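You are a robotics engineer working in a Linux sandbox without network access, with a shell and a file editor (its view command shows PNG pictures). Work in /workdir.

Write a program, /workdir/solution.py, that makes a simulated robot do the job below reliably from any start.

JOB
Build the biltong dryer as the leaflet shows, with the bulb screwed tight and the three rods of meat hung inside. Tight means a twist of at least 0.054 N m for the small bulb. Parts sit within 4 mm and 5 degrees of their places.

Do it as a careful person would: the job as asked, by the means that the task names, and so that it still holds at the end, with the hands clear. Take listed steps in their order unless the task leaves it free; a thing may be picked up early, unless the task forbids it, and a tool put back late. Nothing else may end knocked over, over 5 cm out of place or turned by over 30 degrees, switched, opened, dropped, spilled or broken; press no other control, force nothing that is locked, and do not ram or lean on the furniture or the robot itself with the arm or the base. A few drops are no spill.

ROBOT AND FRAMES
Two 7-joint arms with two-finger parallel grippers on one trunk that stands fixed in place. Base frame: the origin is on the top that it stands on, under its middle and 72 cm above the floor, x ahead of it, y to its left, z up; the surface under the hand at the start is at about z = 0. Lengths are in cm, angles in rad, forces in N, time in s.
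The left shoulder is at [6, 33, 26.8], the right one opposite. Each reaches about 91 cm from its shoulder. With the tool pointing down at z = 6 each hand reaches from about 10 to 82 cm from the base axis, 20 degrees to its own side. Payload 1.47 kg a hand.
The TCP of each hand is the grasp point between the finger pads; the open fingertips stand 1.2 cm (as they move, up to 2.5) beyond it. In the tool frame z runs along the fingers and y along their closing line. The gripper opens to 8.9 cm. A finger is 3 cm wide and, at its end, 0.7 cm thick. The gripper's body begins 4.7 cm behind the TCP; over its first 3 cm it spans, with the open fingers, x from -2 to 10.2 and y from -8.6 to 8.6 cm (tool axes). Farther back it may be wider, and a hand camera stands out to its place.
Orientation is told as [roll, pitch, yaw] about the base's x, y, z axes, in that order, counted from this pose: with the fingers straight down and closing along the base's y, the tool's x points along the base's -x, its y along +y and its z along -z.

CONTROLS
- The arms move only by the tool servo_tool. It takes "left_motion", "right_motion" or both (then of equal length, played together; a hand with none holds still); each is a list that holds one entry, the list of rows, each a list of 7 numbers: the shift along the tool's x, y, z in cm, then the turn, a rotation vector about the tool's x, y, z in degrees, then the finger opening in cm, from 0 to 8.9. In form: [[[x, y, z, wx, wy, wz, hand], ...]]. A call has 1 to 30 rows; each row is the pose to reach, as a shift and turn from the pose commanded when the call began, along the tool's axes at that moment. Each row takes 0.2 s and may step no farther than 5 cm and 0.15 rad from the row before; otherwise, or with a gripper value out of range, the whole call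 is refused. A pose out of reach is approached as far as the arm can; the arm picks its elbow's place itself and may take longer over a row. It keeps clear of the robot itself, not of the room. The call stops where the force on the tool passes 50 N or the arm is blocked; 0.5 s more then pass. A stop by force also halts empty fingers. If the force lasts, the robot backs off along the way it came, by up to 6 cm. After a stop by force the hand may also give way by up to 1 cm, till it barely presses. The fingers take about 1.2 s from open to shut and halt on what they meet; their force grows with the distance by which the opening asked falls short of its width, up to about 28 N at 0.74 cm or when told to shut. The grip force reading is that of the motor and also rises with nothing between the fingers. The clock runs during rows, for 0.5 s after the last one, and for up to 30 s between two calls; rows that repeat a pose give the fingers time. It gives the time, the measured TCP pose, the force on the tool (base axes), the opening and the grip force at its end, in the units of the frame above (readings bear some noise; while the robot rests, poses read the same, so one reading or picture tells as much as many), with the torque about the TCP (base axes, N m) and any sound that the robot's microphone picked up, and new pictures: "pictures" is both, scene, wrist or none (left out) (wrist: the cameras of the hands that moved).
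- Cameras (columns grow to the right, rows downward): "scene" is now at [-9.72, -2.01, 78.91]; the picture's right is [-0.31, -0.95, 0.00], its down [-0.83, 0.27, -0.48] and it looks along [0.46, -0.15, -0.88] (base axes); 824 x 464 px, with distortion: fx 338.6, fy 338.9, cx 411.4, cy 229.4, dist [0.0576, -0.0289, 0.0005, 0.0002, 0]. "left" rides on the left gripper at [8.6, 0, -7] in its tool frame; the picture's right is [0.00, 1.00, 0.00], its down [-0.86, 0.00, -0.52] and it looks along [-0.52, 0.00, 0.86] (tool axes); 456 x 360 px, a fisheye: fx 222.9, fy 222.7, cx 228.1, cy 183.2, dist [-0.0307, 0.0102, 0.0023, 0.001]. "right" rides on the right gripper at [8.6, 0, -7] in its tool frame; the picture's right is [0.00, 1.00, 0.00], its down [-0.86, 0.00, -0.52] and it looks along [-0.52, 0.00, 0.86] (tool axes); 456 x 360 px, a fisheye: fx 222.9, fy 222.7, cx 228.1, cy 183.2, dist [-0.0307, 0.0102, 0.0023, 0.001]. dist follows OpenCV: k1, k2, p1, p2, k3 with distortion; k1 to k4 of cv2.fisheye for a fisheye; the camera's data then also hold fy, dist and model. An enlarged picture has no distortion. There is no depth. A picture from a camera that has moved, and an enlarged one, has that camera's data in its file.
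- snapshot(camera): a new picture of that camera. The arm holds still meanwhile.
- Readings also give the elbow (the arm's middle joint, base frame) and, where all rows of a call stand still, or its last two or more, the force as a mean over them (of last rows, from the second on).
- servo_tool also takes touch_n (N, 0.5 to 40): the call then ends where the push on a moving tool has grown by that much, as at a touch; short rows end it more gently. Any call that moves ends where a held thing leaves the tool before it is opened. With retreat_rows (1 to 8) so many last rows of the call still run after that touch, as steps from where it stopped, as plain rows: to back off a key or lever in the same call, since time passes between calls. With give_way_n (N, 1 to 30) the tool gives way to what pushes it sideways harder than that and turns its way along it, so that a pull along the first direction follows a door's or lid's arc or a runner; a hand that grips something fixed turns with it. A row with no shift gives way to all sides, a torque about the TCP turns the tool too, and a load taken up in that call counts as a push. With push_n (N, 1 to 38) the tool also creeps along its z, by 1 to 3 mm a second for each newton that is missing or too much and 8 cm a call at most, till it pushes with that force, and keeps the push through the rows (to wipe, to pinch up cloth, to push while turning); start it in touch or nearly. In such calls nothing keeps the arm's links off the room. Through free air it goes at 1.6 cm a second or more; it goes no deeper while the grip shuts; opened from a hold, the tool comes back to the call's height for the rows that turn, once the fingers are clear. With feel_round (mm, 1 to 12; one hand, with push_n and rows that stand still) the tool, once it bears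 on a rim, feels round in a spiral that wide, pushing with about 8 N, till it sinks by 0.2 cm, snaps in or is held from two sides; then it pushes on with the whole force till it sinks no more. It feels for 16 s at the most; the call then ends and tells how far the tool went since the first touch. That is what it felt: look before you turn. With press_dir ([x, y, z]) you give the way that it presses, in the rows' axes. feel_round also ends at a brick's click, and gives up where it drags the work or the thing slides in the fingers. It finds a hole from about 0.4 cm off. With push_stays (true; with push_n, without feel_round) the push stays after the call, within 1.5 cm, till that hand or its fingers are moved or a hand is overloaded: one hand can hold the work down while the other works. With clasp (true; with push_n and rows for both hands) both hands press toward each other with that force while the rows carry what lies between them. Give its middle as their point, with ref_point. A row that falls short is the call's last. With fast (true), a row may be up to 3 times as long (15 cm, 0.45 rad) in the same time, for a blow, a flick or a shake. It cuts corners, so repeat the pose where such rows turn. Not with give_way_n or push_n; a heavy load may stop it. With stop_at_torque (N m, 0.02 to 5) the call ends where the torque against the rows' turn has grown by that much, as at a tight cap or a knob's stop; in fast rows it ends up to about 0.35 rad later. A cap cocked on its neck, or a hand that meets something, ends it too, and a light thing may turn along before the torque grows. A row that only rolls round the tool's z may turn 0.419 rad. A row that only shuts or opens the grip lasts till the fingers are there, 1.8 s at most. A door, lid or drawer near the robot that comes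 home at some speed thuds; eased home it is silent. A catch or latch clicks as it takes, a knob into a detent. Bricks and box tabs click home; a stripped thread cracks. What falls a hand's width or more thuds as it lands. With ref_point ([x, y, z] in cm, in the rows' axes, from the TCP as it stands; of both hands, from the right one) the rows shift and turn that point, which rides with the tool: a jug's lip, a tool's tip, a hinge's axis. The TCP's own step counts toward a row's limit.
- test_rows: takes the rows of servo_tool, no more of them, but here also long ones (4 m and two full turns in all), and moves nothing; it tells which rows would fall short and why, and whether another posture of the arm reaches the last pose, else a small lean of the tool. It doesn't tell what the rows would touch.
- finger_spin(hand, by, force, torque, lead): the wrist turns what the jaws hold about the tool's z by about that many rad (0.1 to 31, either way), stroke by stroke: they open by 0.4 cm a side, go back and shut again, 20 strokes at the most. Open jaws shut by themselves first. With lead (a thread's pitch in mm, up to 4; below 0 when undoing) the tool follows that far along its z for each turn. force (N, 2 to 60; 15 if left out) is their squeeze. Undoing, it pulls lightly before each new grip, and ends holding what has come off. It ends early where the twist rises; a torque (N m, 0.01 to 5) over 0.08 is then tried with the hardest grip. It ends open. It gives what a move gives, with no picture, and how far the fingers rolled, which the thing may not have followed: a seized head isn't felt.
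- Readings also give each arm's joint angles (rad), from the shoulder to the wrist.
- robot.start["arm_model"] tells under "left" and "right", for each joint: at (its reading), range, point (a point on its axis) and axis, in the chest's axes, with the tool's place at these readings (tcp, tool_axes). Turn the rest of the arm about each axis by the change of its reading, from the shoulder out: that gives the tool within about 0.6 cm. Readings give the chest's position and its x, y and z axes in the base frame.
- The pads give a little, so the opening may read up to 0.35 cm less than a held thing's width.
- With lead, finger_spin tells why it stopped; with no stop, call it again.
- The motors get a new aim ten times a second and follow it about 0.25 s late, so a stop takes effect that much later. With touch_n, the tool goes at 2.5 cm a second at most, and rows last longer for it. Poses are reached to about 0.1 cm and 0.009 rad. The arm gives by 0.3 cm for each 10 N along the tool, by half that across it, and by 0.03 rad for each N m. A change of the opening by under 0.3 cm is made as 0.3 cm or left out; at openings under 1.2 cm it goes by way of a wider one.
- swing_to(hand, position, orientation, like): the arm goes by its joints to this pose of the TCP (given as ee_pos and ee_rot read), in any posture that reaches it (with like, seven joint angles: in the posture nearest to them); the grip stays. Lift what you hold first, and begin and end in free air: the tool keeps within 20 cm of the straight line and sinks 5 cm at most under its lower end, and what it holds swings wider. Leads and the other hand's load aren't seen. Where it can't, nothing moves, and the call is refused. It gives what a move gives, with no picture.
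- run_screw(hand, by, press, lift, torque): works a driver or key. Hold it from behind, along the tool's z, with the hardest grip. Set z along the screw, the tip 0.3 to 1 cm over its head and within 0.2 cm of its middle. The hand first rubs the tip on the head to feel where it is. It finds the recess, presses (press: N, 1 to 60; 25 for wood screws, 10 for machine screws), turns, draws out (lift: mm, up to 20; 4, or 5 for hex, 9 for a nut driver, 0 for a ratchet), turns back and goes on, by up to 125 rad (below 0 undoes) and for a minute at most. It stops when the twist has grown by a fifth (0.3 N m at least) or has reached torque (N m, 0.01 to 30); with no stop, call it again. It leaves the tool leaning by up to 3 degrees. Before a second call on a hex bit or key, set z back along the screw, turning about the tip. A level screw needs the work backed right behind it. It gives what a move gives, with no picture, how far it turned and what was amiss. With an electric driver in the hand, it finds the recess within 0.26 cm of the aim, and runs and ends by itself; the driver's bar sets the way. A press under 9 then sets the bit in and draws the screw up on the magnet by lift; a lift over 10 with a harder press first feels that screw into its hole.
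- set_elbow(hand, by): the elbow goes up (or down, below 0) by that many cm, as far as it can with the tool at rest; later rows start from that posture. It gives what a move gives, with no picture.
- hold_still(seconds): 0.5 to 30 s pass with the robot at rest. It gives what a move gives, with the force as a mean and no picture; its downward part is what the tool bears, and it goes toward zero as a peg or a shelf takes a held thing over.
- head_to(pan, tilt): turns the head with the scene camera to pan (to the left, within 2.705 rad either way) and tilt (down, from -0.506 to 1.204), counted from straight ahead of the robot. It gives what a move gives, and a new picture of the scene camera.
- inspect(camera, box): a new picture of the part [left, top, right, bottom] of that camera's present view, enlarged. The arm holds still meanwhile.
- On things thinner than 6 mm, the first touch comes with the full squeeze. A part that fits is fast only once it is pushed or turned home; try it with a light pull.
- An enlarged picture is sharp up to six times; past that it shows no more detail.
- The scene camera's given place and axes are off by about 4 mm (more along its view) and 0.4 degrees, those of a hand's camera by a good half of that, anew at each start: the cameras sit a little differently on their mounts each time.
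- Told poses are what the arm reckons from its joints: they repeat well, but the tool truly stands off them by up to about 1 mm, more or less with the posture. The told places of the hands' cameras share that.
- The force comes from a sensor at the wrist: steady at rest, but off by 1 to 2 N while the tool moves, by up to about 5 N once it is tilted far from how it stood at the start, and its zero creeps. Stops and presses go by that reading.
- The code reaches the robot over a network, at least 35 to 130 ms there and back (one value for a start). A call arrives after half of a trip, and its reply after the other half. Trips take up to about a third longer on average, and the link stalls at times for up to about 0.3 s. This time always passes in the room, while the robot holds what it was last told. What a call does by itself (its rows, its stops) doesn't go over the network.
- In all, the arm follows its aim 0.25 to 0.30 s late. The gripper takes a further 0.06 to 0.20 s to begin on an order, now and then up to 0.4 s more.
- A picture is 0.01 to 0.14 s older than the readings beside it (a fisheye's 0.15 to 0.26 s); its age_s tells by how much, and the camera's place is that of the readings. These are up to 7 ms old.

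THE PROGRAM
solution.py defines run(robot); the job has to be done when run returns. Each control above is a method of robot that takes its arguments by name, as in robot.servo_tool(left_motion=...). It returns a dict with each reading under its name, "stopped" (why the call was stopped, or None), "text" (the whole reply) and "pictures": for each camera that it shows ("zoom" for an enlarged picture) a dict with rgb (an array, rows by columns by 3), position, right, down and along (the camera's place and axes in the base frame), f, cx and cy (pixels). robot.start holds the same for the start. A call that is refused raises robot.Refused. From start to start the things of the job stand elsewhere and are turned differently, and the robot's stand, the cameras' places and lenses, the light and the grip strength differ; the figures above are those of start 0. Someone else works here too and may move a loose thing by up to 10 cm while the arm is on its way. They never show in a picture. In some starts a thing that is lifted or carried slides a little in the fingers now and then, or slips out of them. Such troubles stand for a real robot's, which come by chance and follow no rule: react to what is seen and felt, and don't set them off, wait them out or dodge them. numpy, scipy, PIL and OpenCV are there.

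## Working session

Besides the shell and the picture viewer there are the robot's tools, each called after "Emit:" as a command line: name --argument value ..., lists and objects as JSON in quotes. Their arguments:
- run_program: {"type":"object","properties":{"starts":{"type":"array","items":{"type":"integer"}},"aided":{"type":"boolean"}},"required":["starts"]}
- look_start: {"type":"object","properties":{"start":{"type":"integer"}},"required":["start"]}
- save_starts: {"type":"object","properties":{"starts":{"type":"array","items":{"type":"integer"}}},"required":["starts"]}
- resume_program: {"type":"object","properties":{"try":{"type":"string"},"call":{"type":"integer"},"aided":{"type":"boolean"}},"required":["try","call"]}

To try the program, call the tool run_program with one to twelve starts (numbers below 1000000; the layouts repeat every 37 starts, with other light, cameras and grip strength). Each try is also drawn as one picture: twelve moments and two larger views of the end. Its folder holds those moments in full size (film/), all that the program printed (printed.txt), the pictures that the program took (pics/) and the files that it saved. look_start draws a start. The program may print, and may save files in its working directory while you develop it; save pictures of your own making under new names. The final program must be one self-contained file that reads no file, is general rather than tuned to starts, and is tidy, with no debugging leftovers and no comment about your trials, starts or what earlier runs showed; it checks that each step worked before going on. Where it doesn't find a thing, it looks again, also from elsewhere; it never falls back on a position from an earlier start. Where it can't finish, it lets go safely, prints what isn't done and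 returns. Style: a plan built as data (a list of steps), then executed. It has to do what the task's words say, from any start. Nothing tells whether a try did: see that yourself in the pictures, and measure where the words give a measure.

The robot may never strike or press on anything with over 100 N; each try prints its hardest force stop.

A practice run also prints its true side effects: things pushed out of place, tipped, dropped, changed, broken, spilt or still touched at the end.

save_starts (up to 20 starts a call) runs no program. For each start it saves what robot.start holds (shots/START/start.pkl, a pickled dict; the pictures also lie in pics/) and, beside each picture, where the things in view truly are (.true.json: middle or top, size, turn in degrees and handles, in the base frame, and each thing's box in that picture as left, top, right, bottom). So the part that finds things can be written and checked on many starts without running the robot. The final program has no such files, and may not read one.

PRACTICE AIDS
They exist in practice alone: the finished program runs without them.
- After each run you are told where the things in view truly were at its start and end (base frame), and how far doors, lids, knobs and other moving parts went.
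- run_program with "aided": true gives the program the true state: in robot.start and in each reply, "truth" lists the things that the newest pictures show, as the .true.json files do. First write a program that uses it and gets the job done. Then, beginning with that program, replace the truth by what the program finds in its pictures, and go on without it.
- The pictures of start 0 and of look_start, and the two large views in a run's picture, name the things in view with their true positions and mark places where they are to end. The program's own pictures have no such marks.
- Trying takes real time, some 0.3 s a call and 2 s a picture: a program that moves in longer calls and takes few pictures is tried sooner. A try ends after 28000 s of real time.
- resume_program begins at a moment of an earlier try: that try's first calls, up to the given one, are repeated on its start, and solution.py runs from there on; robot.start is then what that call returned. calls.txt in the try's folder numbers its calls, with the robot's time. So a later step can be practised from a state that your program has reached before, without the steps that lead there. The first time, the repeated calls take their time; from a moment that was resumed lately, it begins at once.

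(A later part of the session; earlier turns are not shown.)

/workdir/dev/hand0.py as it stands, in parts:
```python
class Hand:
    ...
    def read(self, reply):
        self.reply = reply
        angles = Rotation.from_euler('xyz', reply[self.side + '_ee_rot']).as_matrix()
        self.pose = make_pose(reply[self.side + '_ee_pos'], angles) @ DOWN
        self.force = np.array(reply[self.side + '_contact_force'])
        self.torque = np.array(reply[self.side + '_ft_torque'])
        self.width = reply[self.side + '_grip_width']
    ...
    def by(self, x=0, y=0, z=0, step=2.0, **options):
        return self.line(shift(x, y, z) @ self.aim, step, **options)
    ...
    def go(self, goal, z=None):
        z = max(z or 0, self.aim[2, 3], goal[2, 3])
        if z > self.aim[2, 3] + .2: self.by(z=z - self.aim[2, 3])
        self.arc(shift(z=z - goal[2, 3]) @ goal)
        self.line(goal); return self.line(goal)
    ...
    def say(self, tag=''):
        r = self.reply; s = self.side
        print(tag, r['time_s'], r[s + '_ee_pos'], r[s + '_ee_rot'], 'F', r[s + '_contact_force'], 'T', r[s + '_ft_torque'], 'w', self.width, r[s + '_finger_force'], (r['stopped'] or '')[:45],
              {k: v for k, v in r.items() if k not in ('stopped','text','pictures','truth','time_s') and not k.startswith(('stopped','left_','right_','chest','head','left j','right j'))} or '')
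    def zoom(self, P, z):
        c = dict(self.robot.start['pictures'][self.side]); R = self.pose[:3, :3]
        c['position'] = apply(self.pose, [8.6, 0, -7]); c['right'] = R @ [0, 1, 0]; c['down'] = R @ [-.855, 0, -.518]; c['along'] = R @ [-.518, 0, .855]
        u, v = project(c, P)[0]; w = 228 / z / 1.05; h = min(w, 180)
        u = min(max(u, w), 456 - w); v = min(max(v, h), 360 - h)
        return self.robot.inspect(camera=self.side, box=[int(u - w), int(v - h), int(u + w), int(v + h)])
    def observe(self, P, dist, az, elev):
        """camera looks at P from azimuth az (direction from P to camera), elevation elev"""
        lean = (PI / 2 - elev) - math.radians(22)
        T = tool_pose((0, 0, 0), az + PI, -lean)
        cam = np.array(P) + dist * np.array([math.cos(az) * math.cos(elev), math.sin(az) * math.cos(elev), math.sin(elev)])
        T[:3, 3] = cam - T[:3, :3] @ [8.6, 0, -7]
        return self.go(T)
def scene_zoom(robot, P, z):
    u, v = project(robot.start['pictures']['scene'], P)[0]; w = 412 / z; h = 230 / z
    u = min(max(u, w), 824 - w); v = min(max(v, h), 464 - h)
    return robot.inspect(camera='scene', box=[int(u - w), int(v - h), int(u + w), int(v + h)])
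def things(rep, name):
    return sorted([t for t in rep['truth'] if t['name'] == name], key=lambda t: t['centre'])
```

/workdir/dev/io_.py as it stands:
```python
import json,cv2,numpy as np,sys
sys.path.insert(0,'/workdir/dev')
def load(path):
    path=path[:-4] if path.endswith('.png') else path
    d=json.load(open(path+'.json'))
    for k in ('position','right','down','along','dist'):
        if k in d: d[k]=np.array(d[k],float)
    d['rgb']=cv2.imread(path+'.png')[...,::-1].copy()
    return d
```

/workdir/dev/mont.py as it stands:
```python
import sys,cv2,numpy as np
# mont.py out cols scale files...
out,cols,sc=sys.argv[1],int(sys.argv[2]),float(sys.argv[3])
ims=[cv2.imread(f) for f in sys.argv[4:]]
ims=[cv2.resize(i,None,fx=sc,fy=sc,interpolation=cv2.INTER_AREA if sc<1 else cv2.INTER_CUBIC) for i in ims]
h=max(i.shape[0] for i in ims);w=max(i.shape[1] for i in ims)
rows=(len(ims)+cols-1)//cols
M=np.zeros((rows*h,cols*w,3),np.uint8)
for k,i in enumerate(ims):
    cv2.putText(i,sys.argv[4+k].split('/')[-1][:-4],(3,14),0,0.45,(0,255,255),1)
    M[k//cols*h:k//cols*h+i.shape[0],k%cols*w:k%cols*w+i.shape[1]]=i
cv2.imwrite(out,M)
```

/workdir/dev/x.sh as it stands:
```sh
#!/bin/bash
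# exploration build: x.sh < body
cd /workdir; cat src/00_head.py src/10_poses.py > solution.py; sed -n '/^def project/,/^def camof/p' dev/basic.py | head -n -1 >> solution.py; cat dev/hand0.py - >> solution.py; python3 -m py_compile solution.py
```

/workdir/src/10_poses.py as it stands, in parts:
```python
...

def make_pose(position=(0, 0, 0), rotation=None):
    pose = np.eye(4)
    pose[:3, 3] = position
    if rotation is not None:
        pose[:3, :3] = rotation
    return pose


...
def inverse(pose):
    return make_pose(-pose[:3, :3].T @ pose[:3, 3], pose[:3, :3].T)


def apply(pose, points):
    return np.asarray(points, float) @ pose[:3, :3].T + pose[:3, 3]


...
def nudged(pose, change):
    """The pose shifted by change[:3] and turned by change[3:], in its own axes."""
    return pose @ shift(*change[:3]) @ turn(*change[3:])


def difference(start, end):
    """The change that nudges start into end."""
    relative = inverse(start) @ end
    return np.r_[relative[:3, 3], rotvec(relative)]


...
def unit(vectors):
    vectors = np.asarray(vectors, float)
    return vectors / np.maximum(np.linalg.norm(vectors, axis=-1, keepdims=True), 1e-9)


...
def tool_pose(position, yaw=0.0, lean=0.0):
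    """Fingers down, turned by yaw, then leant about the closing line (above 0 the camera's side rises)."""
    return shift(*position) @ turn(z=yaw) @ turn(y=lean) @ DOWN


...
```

Emit:
run_program --starts '[30]' --aided true

```text
start 30: the program ran to its end; ended at 207 s after 123 calls; force stops 0; side effects: none; picture: runs/011_start30/film.png
truly, at the start (base frame, cm): dryer base middle [31.0, -3.5, 2.2], turned -90.0 degrees; bulb guard middle [32.4, 24.0, 4.0], turned -94.0 degrees; drip dish middle [29.8, 49.9, 1.8], turned 84.0 degrees; end board middle [47.9, 33.9, 8.1], turned 176.0 degrees; window pane middle [39.3, 34.5, 7.4], turned -94.0 degrees; drip dish middle [27.2, 37.3, 2.0], turned -94.0 degrees; end board middle [52.4, 33.6, 8.1], turned 176.0 degrees; window pane middle [43.5, 34.2, 7.4], turned -94.0 degrees; rod of biltong middle [48.1, -41.9, 8.6], turned -91.0 degrees; rod of biltong middle [52.3, -42.0, 8.6], turned -91.0 degrees; rod of biltong middle [56.5, -42.1, 8.6], turned -91.0 degrees; dryer lid middle [29.3, -47.3, 2.3], turned -151.0 degrees; round fan middle [24.8, 28.5, 2.2], turned -94.0 degrees; small bulb middle [33.6, 30.9, 3.3], turned -94.0 degrees; biltong dryer leaflet middle [53.9, -3.4, 13.3], turned -89.0 degrees; panel rack middle [38.3, 34.6, 1.6], turned -94.0 degrees
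truly, at the end (base frame, cm): dryer base middle [31.0, -3.5, 2.2], turned -90.0 degrees; bulb guard middle [32.5, 24.0, 4.0], turned -95.0 degrees; drip dish middle [29.8, 49.9, 1.8], turned 84.0 degrees; end board middle [47.9, 34.0, 8.1], turned 176.0 degrees; window pane middle [39.4, 34.6, 7.4], turned -94.0 degrees; drip dish middle [27.2, 37.3, 2.0], turned -94.0 degrees; end board middle [52.4, 33.6, 8.1], turned 176.0 degrees; window pane middle [43.5, 34.2, 7.4], turned -94.0 degrees; rod of biltong middle [48.1, -41.9, 8.6], turned -91.0 degrees; rod of biltong middle [52.3, -42.0, 8.6], turned -91.0 degrees; rod of biltong middle [56.5, -42.1, 8.6], turned -91.0 degrees; dryer lid middle [29.3, -47.4, 2.3], turned -151.0 degrees; round fan middle [24.8, 28.5, 2.2], turned -94.0 degrees; small bulb middle [33.6, 30.9, 3.3], turned -94.0 degrees; rod stand middle [43.1, -41.8, 7.1], turned -91.0 degrees; biltong dryer leaflet middle [53.9, -3.4, 13.3], turned -89.0 degrees
guard 26.6 [32.36, 23.99, 7.57] [0.0, 0.003, -0.3] F [-0.1, 0.1, 0.1] T [-0.03, -0.01, 0.0] w 6.99 0.0  
grip 28.5 [32.37, 23.99, 7.58] [0.0, 0.002, -0.3] F [0.1, 0.1, 0.2] T [-0.03, 0.02, 0.0] w 5.03 27.5  
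lift 30.2 [32.35, 24.02, 19.64] [0.0, 0.003, -0.3] F [-0.3, 0.2, -0.5] T [-0.03, -0.03, -0.02] w 5.03 27.2  
back 47.0 [32.43, 23.93, 7.59] [0.003, -0.002, -0.305] F [0.0, 0.3, 0.3] T [-0.04, 0.02, -0.01] w 5.03 27.4 stopped in row 7 (left hand): the force on th 
board 67.7 [47.9, 33.91, 15.47] [0.0, 0.003, -1.646] F [0.0, 0.2, -0.1] T [-0.04, 0.0, -0.02] w 2.96 0.0  
grip 69.1 [47.93, 33.92, 15.58] [0.0, 0.003, -1.644] F [-0.4, -0.1, 0.1] T [-0.06, 0.04, -0.04] w 1.18 27.8  
lift 71.5 [47.83, 33.89, 32.58] [0.0, 0.003, -1.646] F [0.0, 0.1, -1.4] T [-0.03, 0.0, 0.0] w 1.18 28.5  
back 98.2 [47.93, 33.86, 17.9] [0.0, 0.004, -1.643] F [-0.2, 0.1, -1.0] T [0.01, 0.05, 0.01] w 1.18 28.0 stopped in row 8 (left hand): the force on th 
pane 109.5 [39.31, 34.5, 14.46] [0.0, -0.005, -1.641] F [0.0, 0.1, 0.0] T [-0.03, 0.0, -0.01] w 2.96 0.2  
grip 110.8 [39.31, 34.5, 14.57] [0.0, -0.005, -1.641] F [0.0, 0.3, 0.1] T [-0.05, 0.02, 0.02] w 0.81 27.9  
lift 113.2 [39.27, 34.45, 31.52] [0.0, -0.005, -1.643] F [0.0, 0.2, -1.6] T [-0.03, 0.0, -0.02] w 0.81 28.1  
back 142.0 [39.36, 34.49, 16.99] [0.003, 0.0, -1.642] F [-0.1, 0.3, -1.1] T [-0.05, 0.0, -0.02] w 0.81 28.3 stopped in row 7 (left hand): the force on th 
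lid 180.8 [29.36, -47.3, 4.9] [0.003, -0.004, -2.634] F [0.0, 0.5, 0.3] T [-0.09, 0.0, 0.0] w 6.99 0.0  
grip 182.5 [29.35, -47.29, 4.91] [0.005, -0.004, -2.634] F [-0.1, 0.2, 0.3] T [-0.17, -0.08, 0.0] w 5.51 27.5  
lift 184.7 [29.29, -47.28, 18.94] [0.005, -0.004, -2.634] F [0.2, 0.2, -2.4] T [-0.04, 0.02, 0.0] w 5.51 27.5  
tilt 192.2 [26.98, -11.94, 21.01] [-0.794, -0.002, -3.138] F [0.0, 0.1, -2.6] T [-0.09, -0.01, 0.0] w 5.51 28.4  
back 203.9 [29.33, -47.3, 4.91] [0.003, -0.002, -2.634] F [0.2, 0.6, -2.3] T [-0.09, 0.02, 0.01] w 5.51 27.7 stopped in row 8 (right hand): the force on t
```

```bash
cd /workdir; D=$(ls -d runs/* | tail -1); python3 dev/mont.py pics/a.png 4 1 $D/pics/*zoom.png
```

```text
(no output)
```

View /workdir/pics/a.png

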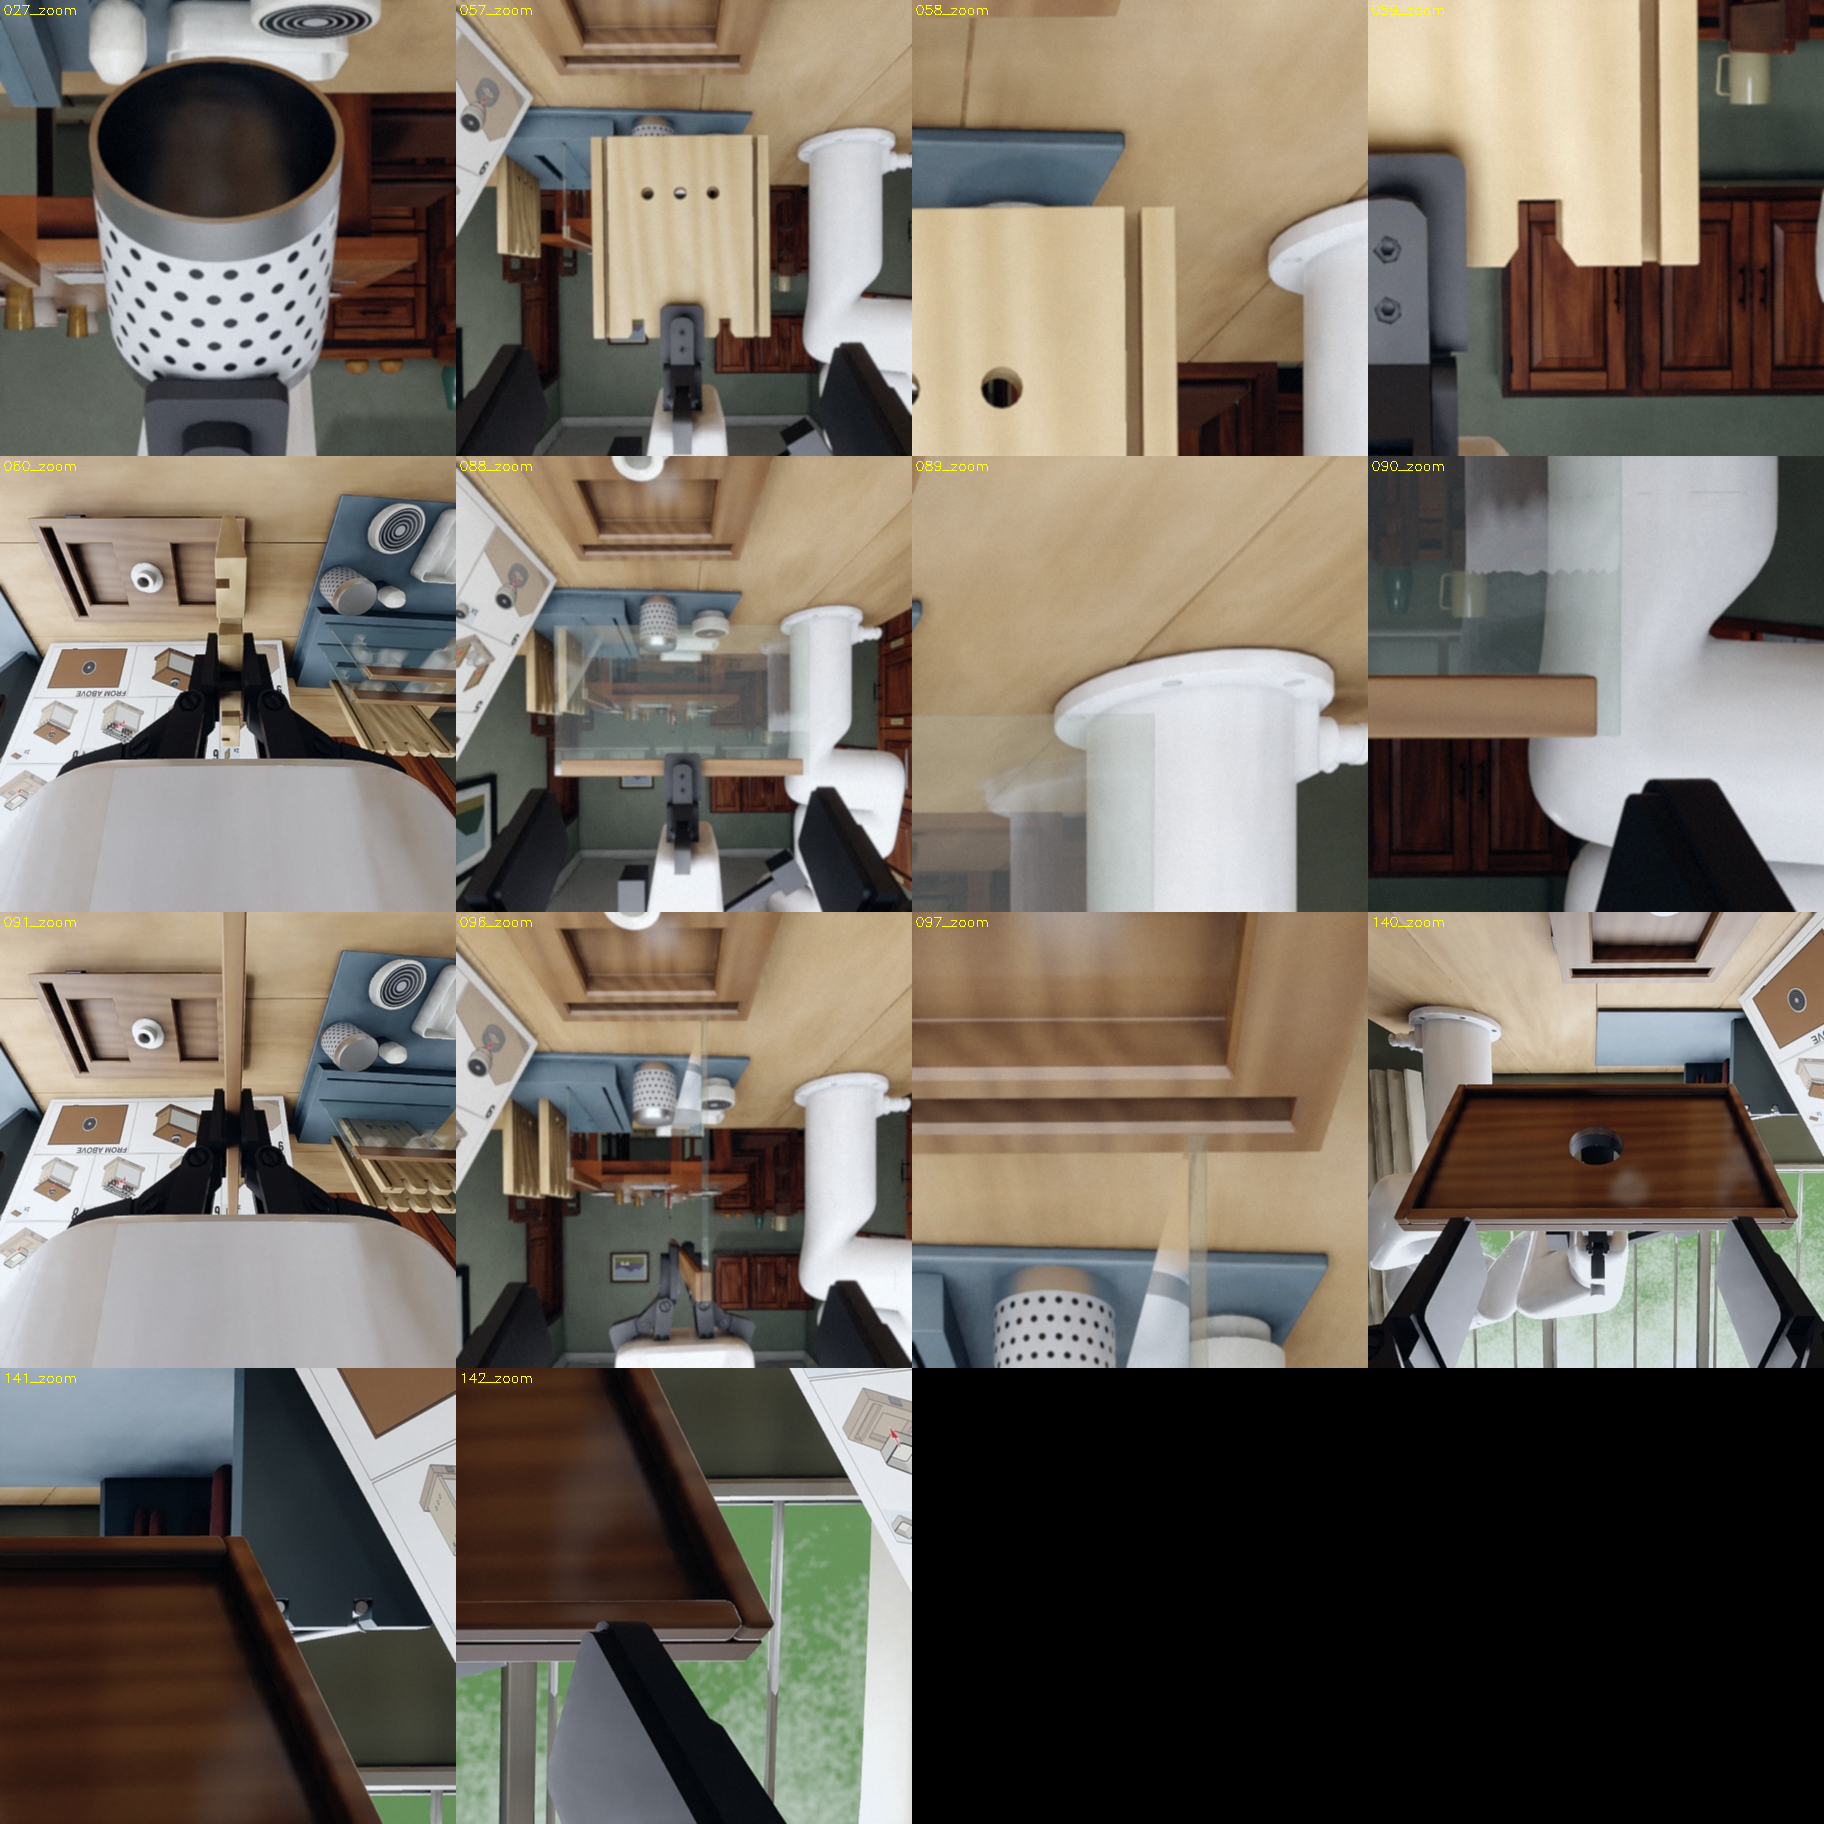

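```bash
cd /workdir
cat > src/20_shapes.py <<'E'
# ---------------------------------------------------------------- shapes

class Solid:
    """A convex lump, for hiding edges and for keeping clear."""

    def __init__(self, corners):
        hull = ConvexHull(np.asarray(corners, float))
        self.planes = np.unique(hull.equations.round(5), axis=0)
        self.facets = hull.points[hull.simplices]
        self.middle = (hull.min_bound + hull.max_bound) / 2
        self.radius = float(np.linalg.norm(hull.points - self.middle, axis=1).max())

    def gap(self, points):
        return (points @ self.planes[:, :3].T + self.planes[:, 3]).max(axis=-1)

    def hides(self, points, eye):
        at_points = points @ self.planes[:, :3].T + self.planes[:, 3] + 0.02
        at_eye = self.planes[:, :3] @ eye + self.planes[:, 3] + 0.02
        slope = at_eye - at_points
        crossing = -at_points / np.where(np.abs(slope) < 1e-9, 1e-9, slope)
        enters = np.where(slope < 0, crossing, 0).max(axis=1)
        leaves = np.where(slope >= 0, crossing, 1).min(axis=1)
        return np.maximum(enters, 0) < np.minimum(leaves, 1)

    def skin(self, spacing=1.0):
        points = []
        for a, b, c in self.facets:
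            count = math.ceil(max(map(np.linalg.norm, (b - a, c - a, c - b))) / (0.6 * spacing))
            steps = np.array([(i, j) for i in range(count + 1) for j in range(count + 1 - i)]) / count
            points.append(a + steps @ np.array([b - a, c - a]))
        points = np.vstack([self.facets.reshape(-1, 3)] + points)
        return points[np.unique((points / spacing).round(), axis=0, return_index=True)[1]]


def rectangle(half_x, half_y, z, x=0.0, y=0.0, corner=0.0):
    """The corners of a level rectangle, anticlockwise, rounded off if asked."""
    points = []
    for quarter, (side_x, side_y) in enumerate(((1, 1), (-1, 1), (-1, -1), (1, -1))):
        for angle in (quarter + np.linspace(0, 1, 4 if corner else 1)) * PI / 2:
            points.append((x + side_x * (half_x - corner) + corner * math.cos(angle),
                           y + side_y * (half_y - corner) + corner * math.sin(angle), z))
    return points


def circle(radius, z, count=24):
    return [(radius * math.cos(a), radius * math.sin(a), z) for a in np.arange(count) * 2 * PI / count]


def block(half_x, half_y, low, high, x=0.0, y=0.0):
    return Solid(rectangle(half_x, half_y, low, x, y) + rectangle(half_x, half_y, high, x, y))


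class Shape:
    """A part's edges in short pieces, its round surfaces and its solids, in the part's own axes."""

    def __init__(self, piece=0.8):
        self.piece = piece
        self.pieces = np.zeros((0, 9))
        self.cones = []
        self.solids = []

    def line(self, start, end, facing=(0, 0, 0)):
        """An edge; with facing, it shows only from that side."""
        start, end = np.array(start, float), np.array(end, float)
        count = max(1, round(np.linalg.norm(end - start) / self.piece))
        half = (end - start) / count / 2
        rows = [np.r_[start + half * (2 * k + 1), half, unit(facing)] for k in range(count)]
        self.pieces = np.vstack([self.pieces, rows])

    def loop(self, points, facing=None):
        """A closed edge; facing is (outward, upward) for a level, anticlockwise one."""
        for start, end in zip(points, points[1:] + points[:1]):
            outward = unit(np.cross(np.subtract(end, start), (0, 0, 1)))
            self.line(start, end, facing[0] * outward + (0, 0, facing[1]) if facing else (0, 0, 0))

    def ring(self, radius, z, facing=None):
        self.loop(circle(radius * 1.008, z), facing)

    def box(self, half_x, half_y, low, high, x=0.0, y=0.0):
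        lower, upper = rectangle(half_x, half_y, low, x, y), rectangle(half_x, half_y, high, x, y)
        self.loop(lower)
        self.loop(upper)
        for start, end in zip(lower, upper):
            self.line(start, end)
        self.solids.append(Solid(lower + upper))

    def lathe(self, *profile):
        """A convex round body about z, from (radius, z) pairs."""
        self.cones += zip(profile, profile[1:])
        self.solids.append(Solid([point for radius, z in profile for point in circle(radius, z, 20)]))

    def edges(self, eye):
        """Middles and half spans of the pieces and outlines that face an eye."""
        facing = self.pieces[:, 6:]
        shows = ((unit(eye - self.pieces[:, :3]) * facing).sum(axis=1) > 0.12) | ~facing.any(axis=1)
        found = [self.pieces[shows, :6]]
        for (r0, z0), (r1, z1) in self.cones:
            cosine = (r0 + (r1 - r0) * (eye[2] - z0) / (z1 - z0)) / max(math.hypot(eye[0], eye[1]), 1e-6)
            if abs(cosine) < 1:
                count = max(1, round(math.hypot(r1 - r0, z1 - z0) / self.piece))
                for angle in math.atan2(eye[1], eye[0]) + math.acos(cosine) * np.array([-1, 1]):
                    start, end = (np.array([r * math.cos(angle), r * math.sin(angle), z]) for r, z in ((r0, z0), (r1, z1)))
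                    half = (end - start) / count / 2
                    found.append([np.r_[start + half * (2 * k + 1), half] for k in range(count)])
        found = np.vstack(found)
        return found[:, :3], found[:, 3:]

E
cat > src/30_seeing.py <<'E'
# ---------------------------------------------------------------- fitting shapes to pictures

class Estimate:
    """A pose that a fit may adjust. Spread is its doubt along and about its own axes; 0 holds an axis fixed."""

    def __init__(self, pose, spread=(0,) * 6):
        self.pose = self.prior = pose
        self.spread = np.array(spread, float)


class Body(Estimate):
    def __init__(self, shape, pose, spread=(0,) * 6):
        super().__init__(pose, spread)
        self.shape = shape

    def placed(self):
        return [(self.pose, solid) for solid in self.shape.solids]


class Picture:
    """The camera's true pose is the told one, corrected by its mount and by the slack of this one standpoint."""

    def __init__(self, data, mount, slack=None, screens=()):
        self.data, self.mount, self.screens = data, mount, list(screens)
        self.slack = slack or Estimate(np.eye(4))
        axes = Rotation.from_matrix(np.array([data['right'], data['down'], data['along']]).T).as_matrix()
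        self.told = make_pose(data['position'], axes)
        self.rgb = np.asarray(data['rgb'], np.float32)
        self.smoothed = {}

    @property
    def pose(self):
        return self.told @ self.mount.pose @ self.slack.pose

    def pixels(self, local):
        """Pixels of points in the camera's axes."""
        data, depth = self.data, np.maximum(local[..., 2], 1e-3)
        x, y = local[..., 0] / depth, local[..., 1] / depth
        if data.get('model') == 'fisheye':
            radius = np.maximum(np.hypot(x, y), 1e-9)
            angle = np.arctan(radius)
            scale = angle * np.polyval(np.r_[data['dist'][::-1], 1], angle ** 2) / radius
            x, y = x * scale, y * scale
        elif data.get('model') == 'radial':
            k1, k2, p1, p2, k3 = data['dist']
            square = np.minimum(x * x + y * y, 2.5)
            scale = np.polyval([k3, k2, k1, 1], square)
            x, y = (x * scale + 2 * p1 * x * y + p2 * (square + 2 * x * x),
                    y * scale + 2 * p2 * x * y + p1 * (square + 2 * y * y))
        return np.stack([data['f'] * x + data['cx'], data.get('fy', data['f']) * y + data['cy']], axis=-1) - PIXEL_ORIGIN

    def project(self, points):
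        return self.pixels(apply(inverse(self.pose), points))

    def within(self, pixels, margin=3):
        rows, columns = self.rgb.shape[:2]
        inside = ((pixels > margin) & (pixels < (columns - margin, rows - margin))).all(axis=-1)
        if self.data.get('model') == 'fisheye':
            inside &= np.linalg.norm(pixels - (self.data['cx'], self.data['cy']), axis=-1) < 0.49 * columns
        return inside

    def shows(self, points, solids=()):
        eye = self.pose[:3, 3]
        seen = self.within(self.project(points))
        for pose, solid in itertools.chain(self.screens, solids):
            back, index = inverse(pose), np.flatnonzero(seen)
            local, local_eye = apply(back, points[index]), apply(back, eye)
            near = np.linalg.norm(np.cross(unit(local - local_eye), solid.middle - local_eye), axis=1) < solid.radius
            seen[index[near]] = ~solid.hides(local[near], local_eye)
        return seen

    def sample(self, pixels, blur=0.6):
        blur = round(blur * 2) / 2
        if blur not in self.smoothed:
            self.smoothed[blur] = cv2.GaussianBlur(self.rgb, (0, 0), blur)
        grid = pixels.reshape(len(pixels), -1, 2).astype(np.float32)
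        values = cv2.remap(self.smoothed[blur], grid, None, cv2.INTER_LINEAR, borderMode=cv2.BORDER_REPLICATE)
        return values.reshape(*pixels.shape[:-1], 3)


class Trace:
    """The edge pieces of one body in one picture, and how they move across themselves with the poses."""

    def __init__(self, body, picture, solids):
        self.body, self.picture = body, picture
        to_camera = inverse(picture.pose) @ body.pose
        middles, halves = body.shape.edges(inverse(to_camera)[:3, 3])
        span = picture.project(apply(body.pose, middles + halves)) - picture.project(apply(body.pose, middles - halves))
        keep = picture.shows(apply(body.pose, middles), solids) & (np.linalg.norm(span, axis=1) > 1.2)
        self.points, self.span = middles[keep], span[keep]
        local = apply(to_camera, self.points)
        self.pixels = picture.pixels(local)
        self.normal = unit(self.span[:, ::-1] * (1, -1))
        slope = np.stack([((picture.pixels(local + step) - self.pixels) * self.normal).sum(axis=1)
                          for step in np.eye(3) * 1e-3], axis=1) / 1e-3
        own = slope @ to_camera[:3, :3]
        self.by_body = np.hstack([own, np.cross(self.points, own)])
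        self.by_camera = -np.hstack([slope, np.cross(local, slope)])
        self.scale = np.linalg.norm(slope, axis=1)
        self.noise = np.hypot(0.35, 0.025 * self.scale)

    def profiles(self, reach, step):
        """Offsets across the pieces (px) and the picture's edge strength there, from 0 to 1."""
        count = math.ceil(reach / step) + 2
        offsets = np.arange(-count, count + 1) * step
        along = np.linspace(-0.4, 0.4, 7)[None, None, :, None] * self.span[:, None, None, :]
        across = offsets[None, :, None, None] * self.normal[:, None, None, :]
        colour = self.picture.sample(self.pixels[:, None, None, :] + across + along, max(0.6, 0.7 * step)).mean(axis=2)
        change = np.linalg.norm(colour[:, 2:] - colour[:, :-2], axis=2) / (2 * step) * max(1.0, step)
        change *= 160 / (colour[:, 1:-1].mean(axis=2) + 60)
        return offsets[1:-1], change ** 2 / (change ** 2 + FAINT_EDGE ** 2) * (0.75 + 0.25 * change / (change + 25))

    def match(self, reach):
        """For each piece the offset (px) of the likeliest edge within about reach cm, and its strength."""
        width = np.maximum(reach * self.scale, 2 * self.noise)
        step = max(0.5, float(np.median(width)) / 8)
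        offsets, strength = self.profiles(2 * float(np.percentile(width, 80)), step)
        before, at, after = strength[:, :-2], strength[:, 1:-1], strength[:, 2:]
        peak = (at >= before) & (at > after)
        place = offsets[1:-1] + step * 0.5 * (before - after) / np.minimum(before - 2 * at + after, -1e-9)
        best = np.argmax(peak * at * np.exp(-0.5 * (np.where(peak, place, 0) / width[:, None]) ** 2), axis=1)
        rows = np.arange(len(best))
        return np.where(peak, place, 0)[rows, best], (peak * at)[rows, best], width


def traces(bodies, pictures, scenery=()):
    solids = [entry for body in (*bodies, *scenery) for entry in body.placed()]
    found = [Trace(body, picture, solids) for body in bodies for picture in pictures]
    return [trace for trace in found if len(trace.points)]


def adjust(bodies, pictures, scenery=(), reaches=(0.12, 0.08, 0.05, 0.03, 0.0, 0.0)):
    """Moves every free estimate so that the bodies' edges lie on the pictures' edges."""
    free = {id(e): e for e in (*bodies, *(p.mount for p in pictures), *(p.slack for p in pictures)) if e.spread.any()}
    column = {key: 6 * k for k, key in enumerate(free)}
    stiffness = np.concatenate([1 / np.maximum(e.spread, 1e-6) ** 2 for e in free.values()])
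    for reach in reaches:
        slopes, offsets, strengths, widths, noises = [], [], [], [], []
        for trace in traces(bodies, pictures, scenery):
            slope = np.zeros((len(trace.points), len(stiffness)))
            for estimate, part in ((trace.body, trace.by_body), (trace.picture.mount, trace.by_camera),
                                   (trace.picture.slack, trace.by_camera)):
                if id(estimate) in column:
                    slope[:, column[id(estimate)]:column[id(estimate)] + 6] = part
            for store, value in zip((slopes, offsets, strengths, widths, noises), (slope, *trace.match(reach), trace.noise)):
                store.append(value)
        if not slopes:
            return
        slope = np.vstack(slopes)
        offset, strength, width, noise = map(np.concatenate, (offsets, strengths, widths, noises))
        pull = np.concatenate([difference(e.pose, e.prior) for e in free.values()])
        change = np.zeros(len(stiffness))
        for tight in (1.0, 0.7, 0.5, 0.5):
            miss = (offset - slope @ change) / np.maximum(width * tight, noise)
            weight = strength / (1 + miss ** 2 / 2) ** 2 / (2 * noise) ** 2
            change = np.linalg.solve(slope.T @ (slope * weight[:, None]) + np.diag(stiffness),
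                                     slope.T @ (weight * offset) + stiffness * pull)
        for key, estimate in free.items():
            estimate.pose = nudged(estimate.pose, change[column[key]:column[key] + 6])


def support(body, pictures, scenery=()):
    """The share of the body's edge pieces in view that lie on an edge, and their number."""
    hits = []
    for trace in traces([body], pictures, scenery):
        offset, strength, _ = trace.match(0.0)
        hits += list((np.abs(offset) < 1.6 * trace.noise) & (strength > 0.35))
    return (float(np.mean(hits)) if hits else 0.0), len(hits)


def likely_changes(found, slopes, spans, count):
    """The changes within the spans that put most pieces on edges, best first."""
    steps = 8 if np.count_nonzero(spans) > 2 else 16
    axes = [np.linspace(-span, span, 2 * steps + 1) if span else [0.0] for span in spans]
    grid = np.stack(np.meshgrid(*axes, indexing='ij'), axis=-1)
    score = np.zeros(grid.shape[:-1])
    for trace, slope in zip(found, slopes):
        travel = np.abs(slope) @ spans
        step = max(0.7, float(np.median(travel)) / steps / 3)
        offsets, strength = trace.profiles(min(float(travel.max()), 60 * step), step)
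        strength = ndimage.uniform_filter1d(ndimage.maximum_filter1d(strength, 3, axis=1), 3, axis=1)
        index = np.clip(np.rint((grid.astype(np.float32) @ slope.T.astype(np.float32) - offsets[0]) / step), 0, len(offsets) - 1)
        score += strength[np.arange(len(slope)), index.astype(int)].sum(axis=-1)
    peaks = np.flatnonzero(score == ndimage.maximum_filter(score, 3))
    return grid.reshape(-1, 6)[peaks[np.argsort(-score.ravel()[peaks])[:count]]]


def locate(body, pictures, spans, scenery=(), tries=3):
    """Searches round the body's pose, up to the spans along its own axes, and fits it. Returns its support."""
    spans, start = np.array(spans, float), body.pose
    found = traces([body], pictures, scenery)
    changes = [np.zeros(6)]
    if found and spans.any():
        changes += list(likely_changes(found, [trace.by_body for trace in found], spans, tries))
    results = []
    for change in changes:
        body.pose = nudged(start, change)
        adjust([body], pictures, scenery)
        share, pieces = support(body, pictures, scenery)
        results.append((share * pieces / (pieces + 12), body.pose))
    share, body.pose = max(results, key=lambda result: result[0])
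    return share

E
cat > src/00_head.py <<'E'
"""Builds the biltong dryer. Lengths are in cm, angles in rad, forces in N."""
import functools
import itertools
import math
from dataclasses import dataclass

import cv2
import numpy as np
from scipy import ndimage
from scipy.spatial import ConvexHull
from scipy.spatial.transform import Rotation

PI = math.pi
ROW_TURN = 0.14
OPEN = 8.9
PIXEL_ORIGIN = 0.0
FAINT_EDGE = 3.0

E
cat > dev/kit0.py <<'E'
D=dict(bx=7.6,by=13.4,bh=2.0,py=6.75,phx=4.55,phy=2.85,pc=0.2,pcz=0.2,sy=11.55,shx=6.55,shy=0.65,sc=0.2,scz=0.2,pf=0.8,
 fr=2.25,fz=2.5,fr2=2.1,fz2=2.7,nr=1.35,nz=4.4,hr=0.88,hr2=0.75,hz2=4.25,
 gy=5.5,gw=0.195,gd=0.53,ny=3.1,nw=0.43,nc=0.3,ncz=0.45,nd=1.4,bw=6.5,bt=0.6,bz=14.8,
 sl=10.8,sw=0.4,sh=1.4,pl=11.35,pz=13.4,
 u1=0.85,v1=1.35,u2=1.3,v2=2.1,v3=3.9,u4=0.6,v4=4.9,u0=0.68,
 fa=2.8,fs=2.15,fl=1.3,fh=2.8,ft=2.6,fg=2.45,fg2=0.55,
 gr=2.55,gh=6.3,gt=2.3,gb=1.1,gu=5.6,
 dx=4.5,dy=2.8,dc=0.7,dw=0.2,dh=2.6,
 lx=7.4,ly=13.0,lh=1.8,cr=2.75,ci=2.35,ci2=2.2,cz2=3.05,cz=3.2)
def base_shape():
    d=type('d',(),D); s=Shape(1.0)
    s.box(d.bx,d.by,0,d.bh)
    s.solids=[block(d.bx,d.by,0,d.bh-.25)]
    for side in (-1,1):
        for y,hx,hy,c,cz in ((d.py,d.phx,d.phy,d.pc,d.pcz),(d.sy,d.shx,d.shy,d.sc,d.scz)):
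            s.loop(rectangle(hx+c,hy+c,d.bh,y=side*y))
            s.loop(rectangle(hx,hy,d.bh-cz,y=side*y),(-1,1))
    s.lathe((d.fr,d.bh),(d.fr,d.fz),(d.fr2,d.fz2)); s.ring(d.fr,d.bh); s.ring(d.fr,d.fz,(-1,1));s.ring(d.fr2,d.fz2)
    s.lathe((d.nr,d.fz2),(d.nr,d.nz)); s.ring(d.nr,d.nz); s.ring(d.hr,d.nz)
    return s
def board_shape():
    d=type('d',(),D); s=Shape(0.7)
    ys=[-d.bw]+[n*d.ny+k*(d.nw+d.nc) for n in(-1,0,1) for k in(-1,1)]+[d.bw]
    for y0,y1 in zip(ys[::2],ys[1::2]):
        if abs(y0)==d.bw or abs(y1)==d.bw:
            g=d.gy*np.sign(y0)
            s.loop([(d.bt,y0,d.bz),(d.bt,y1,d.bz),(-d.bt,y1,d.bz),(-d.bt,g+d.gw,d.bz),(d.gd-d.bt,g+d.gw,d.bz),(d.gd-d.bt,g-d.gw,d.bz),(-d.bt,g-d.gw,d.bz),(-d.bt,y0,d.bz)])
        else: s.loop(rectangle(d.bt,(y1-y0)/2,d.bz,y=(y0+y1)/2))
        s.solids.append(block(d.bt,(y1-y0)/2,d.bz-d.nd,d.bz,y=(y0+y1)/2) if not(abs(y0)==d.bw or abs(y1)==d.bw) else block(.3,(y1-y0)/2,d.bz-d.nd,d.bz,x=.3,y=(y0+y1)/2))
    for x in(-d.bt,d.bt):
        s.line((x,-d.bw,0),(x,d.bw,0))
        for y in(-d.bw,d.bw): s.line((x,y,0),(x,y,d.bz))
        for n in(-1,0,1):
            y=n*d.ny
            pts=[(x,y-d.nw-d.nc,d.bz),(x,y-d.nw,d.bz-d.ncz),(x,y-d.nw,d.bz-d.nd),(x,y+d.nw,d.bz-d.nd),(x,y+d.nw,d.bz-d.ncz),(x,y+d.nw+d.nc,d.bz)]
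            for a,b in zip(pts,pts[1:]): s.line(a,b,(x,0,0))
    for g in(-d.gy-d.gw,-d.gy+d.gw,d.gy-d.gw,d.gy+d.gw): s.line((-d.bt,g,0),(-d.bt,g,d.bz),(-1,0,0))
    s.solids.append(block(d.bt,d.bw,0,d.bz-d.nd))
    return s
def pane_shape():
    d=type('d',(),D); s=Shape(1.0)
    s.box(d.sw,d.sl,d.pz-d.sh,d.pz)
    return s
def bulb_shape():
    d=type('d',(),D); s=Shape(0.4)
    s.lathe((.25,0),(d.u0,.3),(d.u0,d.v1)); s.lathe((d.u1,d.v1),(d.u2,d.v2),(d.u2,d.v3),(d.u4,d.v4))
    for r,z,f in((d.u1,d.v1,None),(d.u2,d.v2,None),(d.u2,d.v3,None),(d.u4,d.v4,None)): s.ring(r,z,f)
    return s
def fan_shape():
    d=type('d',(),D); s=Shape(0.7)
    s.lathe((d.fs,.15),(d.fs,d.fl)); s.lathe((d.fa,d.fl),(d.fa,d.fh),(d.ft,3.0))
    s.ring(d.fa,d.fl);s.ring(d.fa,d.fh);s.ring(d.fg,3.0);s.ring(d.fg2,3.0)
    return s
def guard_shape():
    d=type('d',(),D); s=Shape(0.7)
    s.lathe((d.gr,0),(d.gr,d.gh),(d.gt,6.6))
    for r,z in((d.gr,0),(d.gr,d.gb),(d.gr,d.gu),(d.gr,d.gh),(d.gt,6.6)): s.ring(r,z)
    return s
def dish_shape():
    d=type('d',(),D); s=Shape(0.8)
    a,b=rectangle(d.dx,d.dy,0,corner=d.dc),rectangle(d.dx,d.dy,d.dh,corner=d.dc)
    s.loop(a);s.loop(b);s.loop(rectangle(d.dx-d.dw,d.dy-d.dw,d.dh,corner=d.dc-d.dw)); s.solids.append(Solid(a+b))
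    return s
def lid_shape():
    d=type('d',(),D); s=Shape(1.0)
    s.box(d.lx,d.ly,0,d.lh); s.lathe((d.cr,d.lh),(d.cr,d.cz))
    s.ring(d.cr,d.lh);s.ring(d.cr,d.cz);s.ring(d.ci,d.cz)
    return s
E
cat > dev/eng.py <<'E'
import sys,glob,json
sys.path.insert(0,'/workdir/dev')
from io_ import load
for f in ['src/00_head.py','src/10_poses.py','src/20_shapes.py','src/30_seeing.py']: exec(open('/workdir/'+f).read())
def overlay(bodies,pic,sc=2,scenery=()):
    im=cv2.resize(pic.rgb.astype(np.uint8)[...,::-1],None,fx=sc,fy=sc,interpolation=cv2.INTER_CUBIC)
    for t in traces(bodies,[pic],scenery):
        o,s,_=t.match(0.)
        for p,sp,oo,ss,n in zip(t.pixels,t.span,o,s,t.noise):
            col=(0,255,0) if abs(oo)<1.6*n and ss>.35 else (0,0,255)
            a,b=[tuple(int(v) for v in (((p+k*sp)+.5)*sc-.5)*16) for k in(-.25,.25)]
            cv2.line(im,a,b,col,1,cv2.LINE_AA,4)
    return im
def sheet(ims,cols,out='/workdir/pics/a.png'):
    h=max(i.shape[0] for i in ims);w=max(i.shape[1] for i in ims);rows=(len(ims)+cols-1)//cols
    M=np.zeros((rows*h,cols*w,3),np.uint8)
    for k,i in enumerate(ims): M[k//cols*h:k//cols*h+i.shape[0],k%cols*w:k%cols*w+i.shape[1]]=i
    cv2.imwrite(out,M)
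E
dev/x.sh <<'E'
def run(robot):
    L=Hand(robot,'left');R=Hand(robot,'right');S=robot.start
    R.by(z=38-R.pose[2,3]); R.go(tool_pose((30,-45,38),1.0))
    B=np.array(things(S,'dryer base')[0]['centre'])
    L.go(tool_pose((30,25,36),0))
    scene_zoom(robot,B,6)
    for az,el,d in((PI,1.2,26),(-PI/2-.3,0.9,28),(-PI/2+0.6,1.2,30),(PI/2,0.9,28),(PI/2+.7,0.7,28)):
        L.observe(B,d,az,el); L.say('base'); L.zoom(B,1.5); L.zoom(B,5); L.zoom(B+[0,9,0],3.5)
    for n,k,z in (('small bulb',0,6),('bulb guard',0,4),('round fan',0,4),('drip dish',0,3),('end board',0,2.5),('window pane',0,1.5)):
        P=np.array(things(S,n)[k]['centre'])
        if n[0] in 'ew': P[2]=14
        for az,el,d in(((PI-.3,1.1,24),(-PI/2-.6,0.8,27)) if n[0] not in 'ew' else ((PI-.4,1.0,24),(-PI/2-.3,0.9,26))):
            L.by(z=max(0.1,30-L.pose[2,3])); L.observe(P,d,az,el); L.say(n); L.zoom(P,z)
    P=np.array(things(S,'dryer lid')[0]['centre'])
    for az,el,d in((PI-.3,1.1,28),(PI/2,0.7,28)):
        R.observe(P,d,az,el); R.say('lid'); R.zoom(P,1.6); R.zoom(P,5)
    P=np.array(things(S,'rod of biltong')[1]['centre'])+[0,0,4]
    for az,el,d in((PI-.3,1.1,28),(PI/2+.5,0.9,28)):
        R.by(z=max(0.1,36-R.pose[2,3]));R.observe(P,d,az,el); R.say('rod'); R.zoom(P,1.6)
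E
```

```text
(no output)
```

Emit:
run_program --starts '[30]' --aided true

```text
start 30: the program ran to its end; ended at 215 s after 136 calls; force stops 0; side effects: none; picture: runs/012_start30/film.png
truly, at the start (base frame, cm): dryer base middle [31.0, -3.5, 2.2], turned -90.0 degrees; bulb guard middle [32.4, 24.0, 4.0], turned -94.0 degrees; drip dish middle [29.8, 49.9, 1.8], turned 84.0 degrees; end board middle [47.9, 33.9, 8.1], turned 176.0 degrees; window pane middle [39.3, 34.5, 7.4], turned -94.0 degrees; drip dish middle [27.2, 37.3, 2.0], turned -94.0 degrees; end board middle [52.4, 33.6, 8.1], turned 176.0 degrees; window pane middle [43.5, 34.2, 7.4], turned -94.0 degrees; rod of biltong middle [48.1, -41.9, 8.6], turned -91.0 degrees; rod of biltong middle [52.3, -42.0, 8.6], turned -91.0 degrees; rod of biltong middle [56.5, -42.1, 8.6], turned -91.0 degrees; dryer lid middle [29.3, -47.3, 2.3], turned -151.0 degrees; round fan middle [24.8, 28.5, 2.2], turned -94.0 degrees; small bulb middle [33.6, 30.9, 3.3], turned -94.0 degrees; biltong dryer leaflet middle [53.9, -3.4, 13.3], turned -89.0 degrees; panel rack middle [38.3, 34.6, 1.6], turned -94.0 degrees
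truly, at the end (base frame, cm): dryer base middle [31.0, -3.5, 2.2], turned -90.0 degrees; bulb guard middle [32.4, 24.0, 4.0], turned -94.0 degrees; drip dish middle [29.8, 49.9, 1.8], turned 84.0 degrees; end board middle [47.9, 33.9, 8.1], turned 176.0 degrees; window pane middle [39.3, 34.5, 7.4], turned -94.0 degrees; drip dish middle [27.2, 37.3, 2.0], turned -94.0 degrees; end board middle [52.4, 33.6, 8.1], turned 176.0 degrees; window pane middle [43.5, 34.2, 7.4], turned -94.0 degrees; rod of biltong middle [48.1, -41.9, 8.6], turned -91.0 degrees; rod of biltong middle [52.3, -42.0, 8.6], turned -91.0 degrees; rod of biltong middle [56.5, -42.1, 8.6], turned -91.0 degrees; dryer lid middle [29.3, -47.3, 2.3], turned -151.0 degrees; round fan middle [24.8, 28.5, 2.2], turned -94.0 degrees; small bulb middle [33.6, 30.9, 3.3], turned -94.0 degrees; rod stand middle [43.1, -41.8, 7.1], turned -91.0 degrees; panel rack middle [38.3, 34.6, 1.6], turned -94.0 degrees
, -3.51, 19.34] [-0.002, 0.012, 0.002] F [0.0, 0.0, 0.1] T [0.0, 0.01, -0.01] w 8.88 0.0  
base 26.5 [28.9, -10.32, 19.79] [0.001, -0.29, 1.269] F [-0.3, 0.4, 0.3] T [-0.09, -0.02, -0.04] w 8.88 0.0  
base 31.2 [32.37, -5.37, 22.98] [0.0, 0.016, 2.167] F [-0.1, -0.2, -0.1] T [0.0, 0.01, -0.01] w 8.88 0.1  
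base 37.8 [31.05, 3.69, 19.89] [-0.002, -0.289, -1.572] F [-0.1, -0.2, -0.2] T [0.01, 0.0, -0.01] w 8.88 0.1  
base 49.7 [24.16, 4.55, 18.05] [0.003, -0.487, -0.872] F [-0.2, -0.3, 0.0] T [0.04, -0.03, 0.01] w 8.88 0.0  
small bulb 66.2 [31.94, 31.4, 18.42] [-0.002, -0.089, -0.298] F [-0.2, 0.1, 0.1] T [-0.02, -0.02, 0.0] w 8.88 0.0  
small bulb 79.0 [29.03, 24.19, 19.45] [-0.003, -0.39, 0.972] F [-0.3, 0.1, 0.2] T [-0.03, -0.03, -0.04] w 8.88 0.0  
bulb guard 85.7 [30.79, 24.49, 19.15] [-0.003, -0.087, -0.297] F [0.1, 0.2, 0.1] T [-0.04, 0.01, -0.01] w 8.88 0.2  
bulb guard 92.4 [27.77, 17.22, 20.17] [0.004, -0.385, 0.967] F [-0.3, 0.5, 0.2] T [-0.08, -0.03, -0.05] w 8.88 0.0  
round fan 105.0 [23.15, 28.99, 21.59] [0.003, -0.087, -0.304] F [0.0, 0.1, 0.1] T [-0.03, 0.0, -0.01] w 8.88 0.0  {'left hand out of reach, approached as far as the arm can': "row 1 (row 1: the arm would meet the robot's body; short by 2.1 cm and 0.0 rad)"}
round fan 117.7 [20.2, 21.71, 18.35] [-0.002, -0.389, 0.976] F [0.0, 0.6, 0.3] T [-0.11, 0.02, -0.05] w 8.88 0.0  
drip dish 130.8 [25.57, 37.82, 17.14] [0.0, -0.086, -0.302] F [-0.1, 0.1, 0.0] T [-0.03, 0.0, -0.02] w 8.88 0.1  
drip dish 143.8 [22.57, 30.49, 18.12] [0.0, -0.387, 0.967] F [-0.2, 0.4, 0.3] T [-0.08, -0.01, -0.04] w 8.88 0.1  
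end board 155.8 [44.93, 35.18, 28.93] [-0.002, -0.189, -0.401] F [0.2, -0.1, 0.0] T [0.01, 0.03, -0.01] w 8.88 0.0  
end board 166.5 [46.18, 28.25, 30.1] [-0.001, -0.283, 1.272] F [0.0, 0.4, 0.2] T [-0.07, 0.01, -0.02] w 8.88 0.1  
window pane 177.1 [36.3, 35.72, 28.92] [0.002, -0.19, -0.4] F [0.0, 0.2, 0.4] T [-0.03, 0.02, -0.02] w 8.88 0.0  
window pane 187.8 [37.54, 28.83, 30.07] [0.004, -0.286, 1.269] F [-0.2, 0.5, 0.1] T [-0.09, -0.03, -0.03] w 8.88 0.1  
lid 193.1 [25.98, -46.31, 21.05] [-0.003, -0.091, -0.298] F [0.4, 0.2, 0.5] T [-0.04, 0.07, 0.0] w 8.88 0.1  
lid 203.6 [29.32, -36.78, 18.12] [0.0, -0.485, -1.573] F [0.3, 0.6, 0.6] T [-0.05, 0.04, -0.01] w 8.88 0.0  
rod 210.5 [48.92, -40.94, 31.33] [0.002, -0.085, -0.299] F [0.3, 0.4, 0.6] T [-0.07, 0.05, 0.02] w 8.88 0.0  
rod 215.4 [48.9, -35.74, 30.27] [0.0, -0.293, -1.073] F [0.1, 0.8, 0.4] T [-0.11, 0.03, -0.01] w 8.88 0.1
```

```bash
cd /workdir; D=$(ls -d runs/* | tail -1); echo $D; python3 dev/mont.py pics/a.png 7 0.5 $(ls $D/pics/*zoom.png | tail -n +2); ls $D/pics/*zoom.png | head -1
```

```text
runs/012_start30
runs/012_start30/pics/013_zoom.png
```

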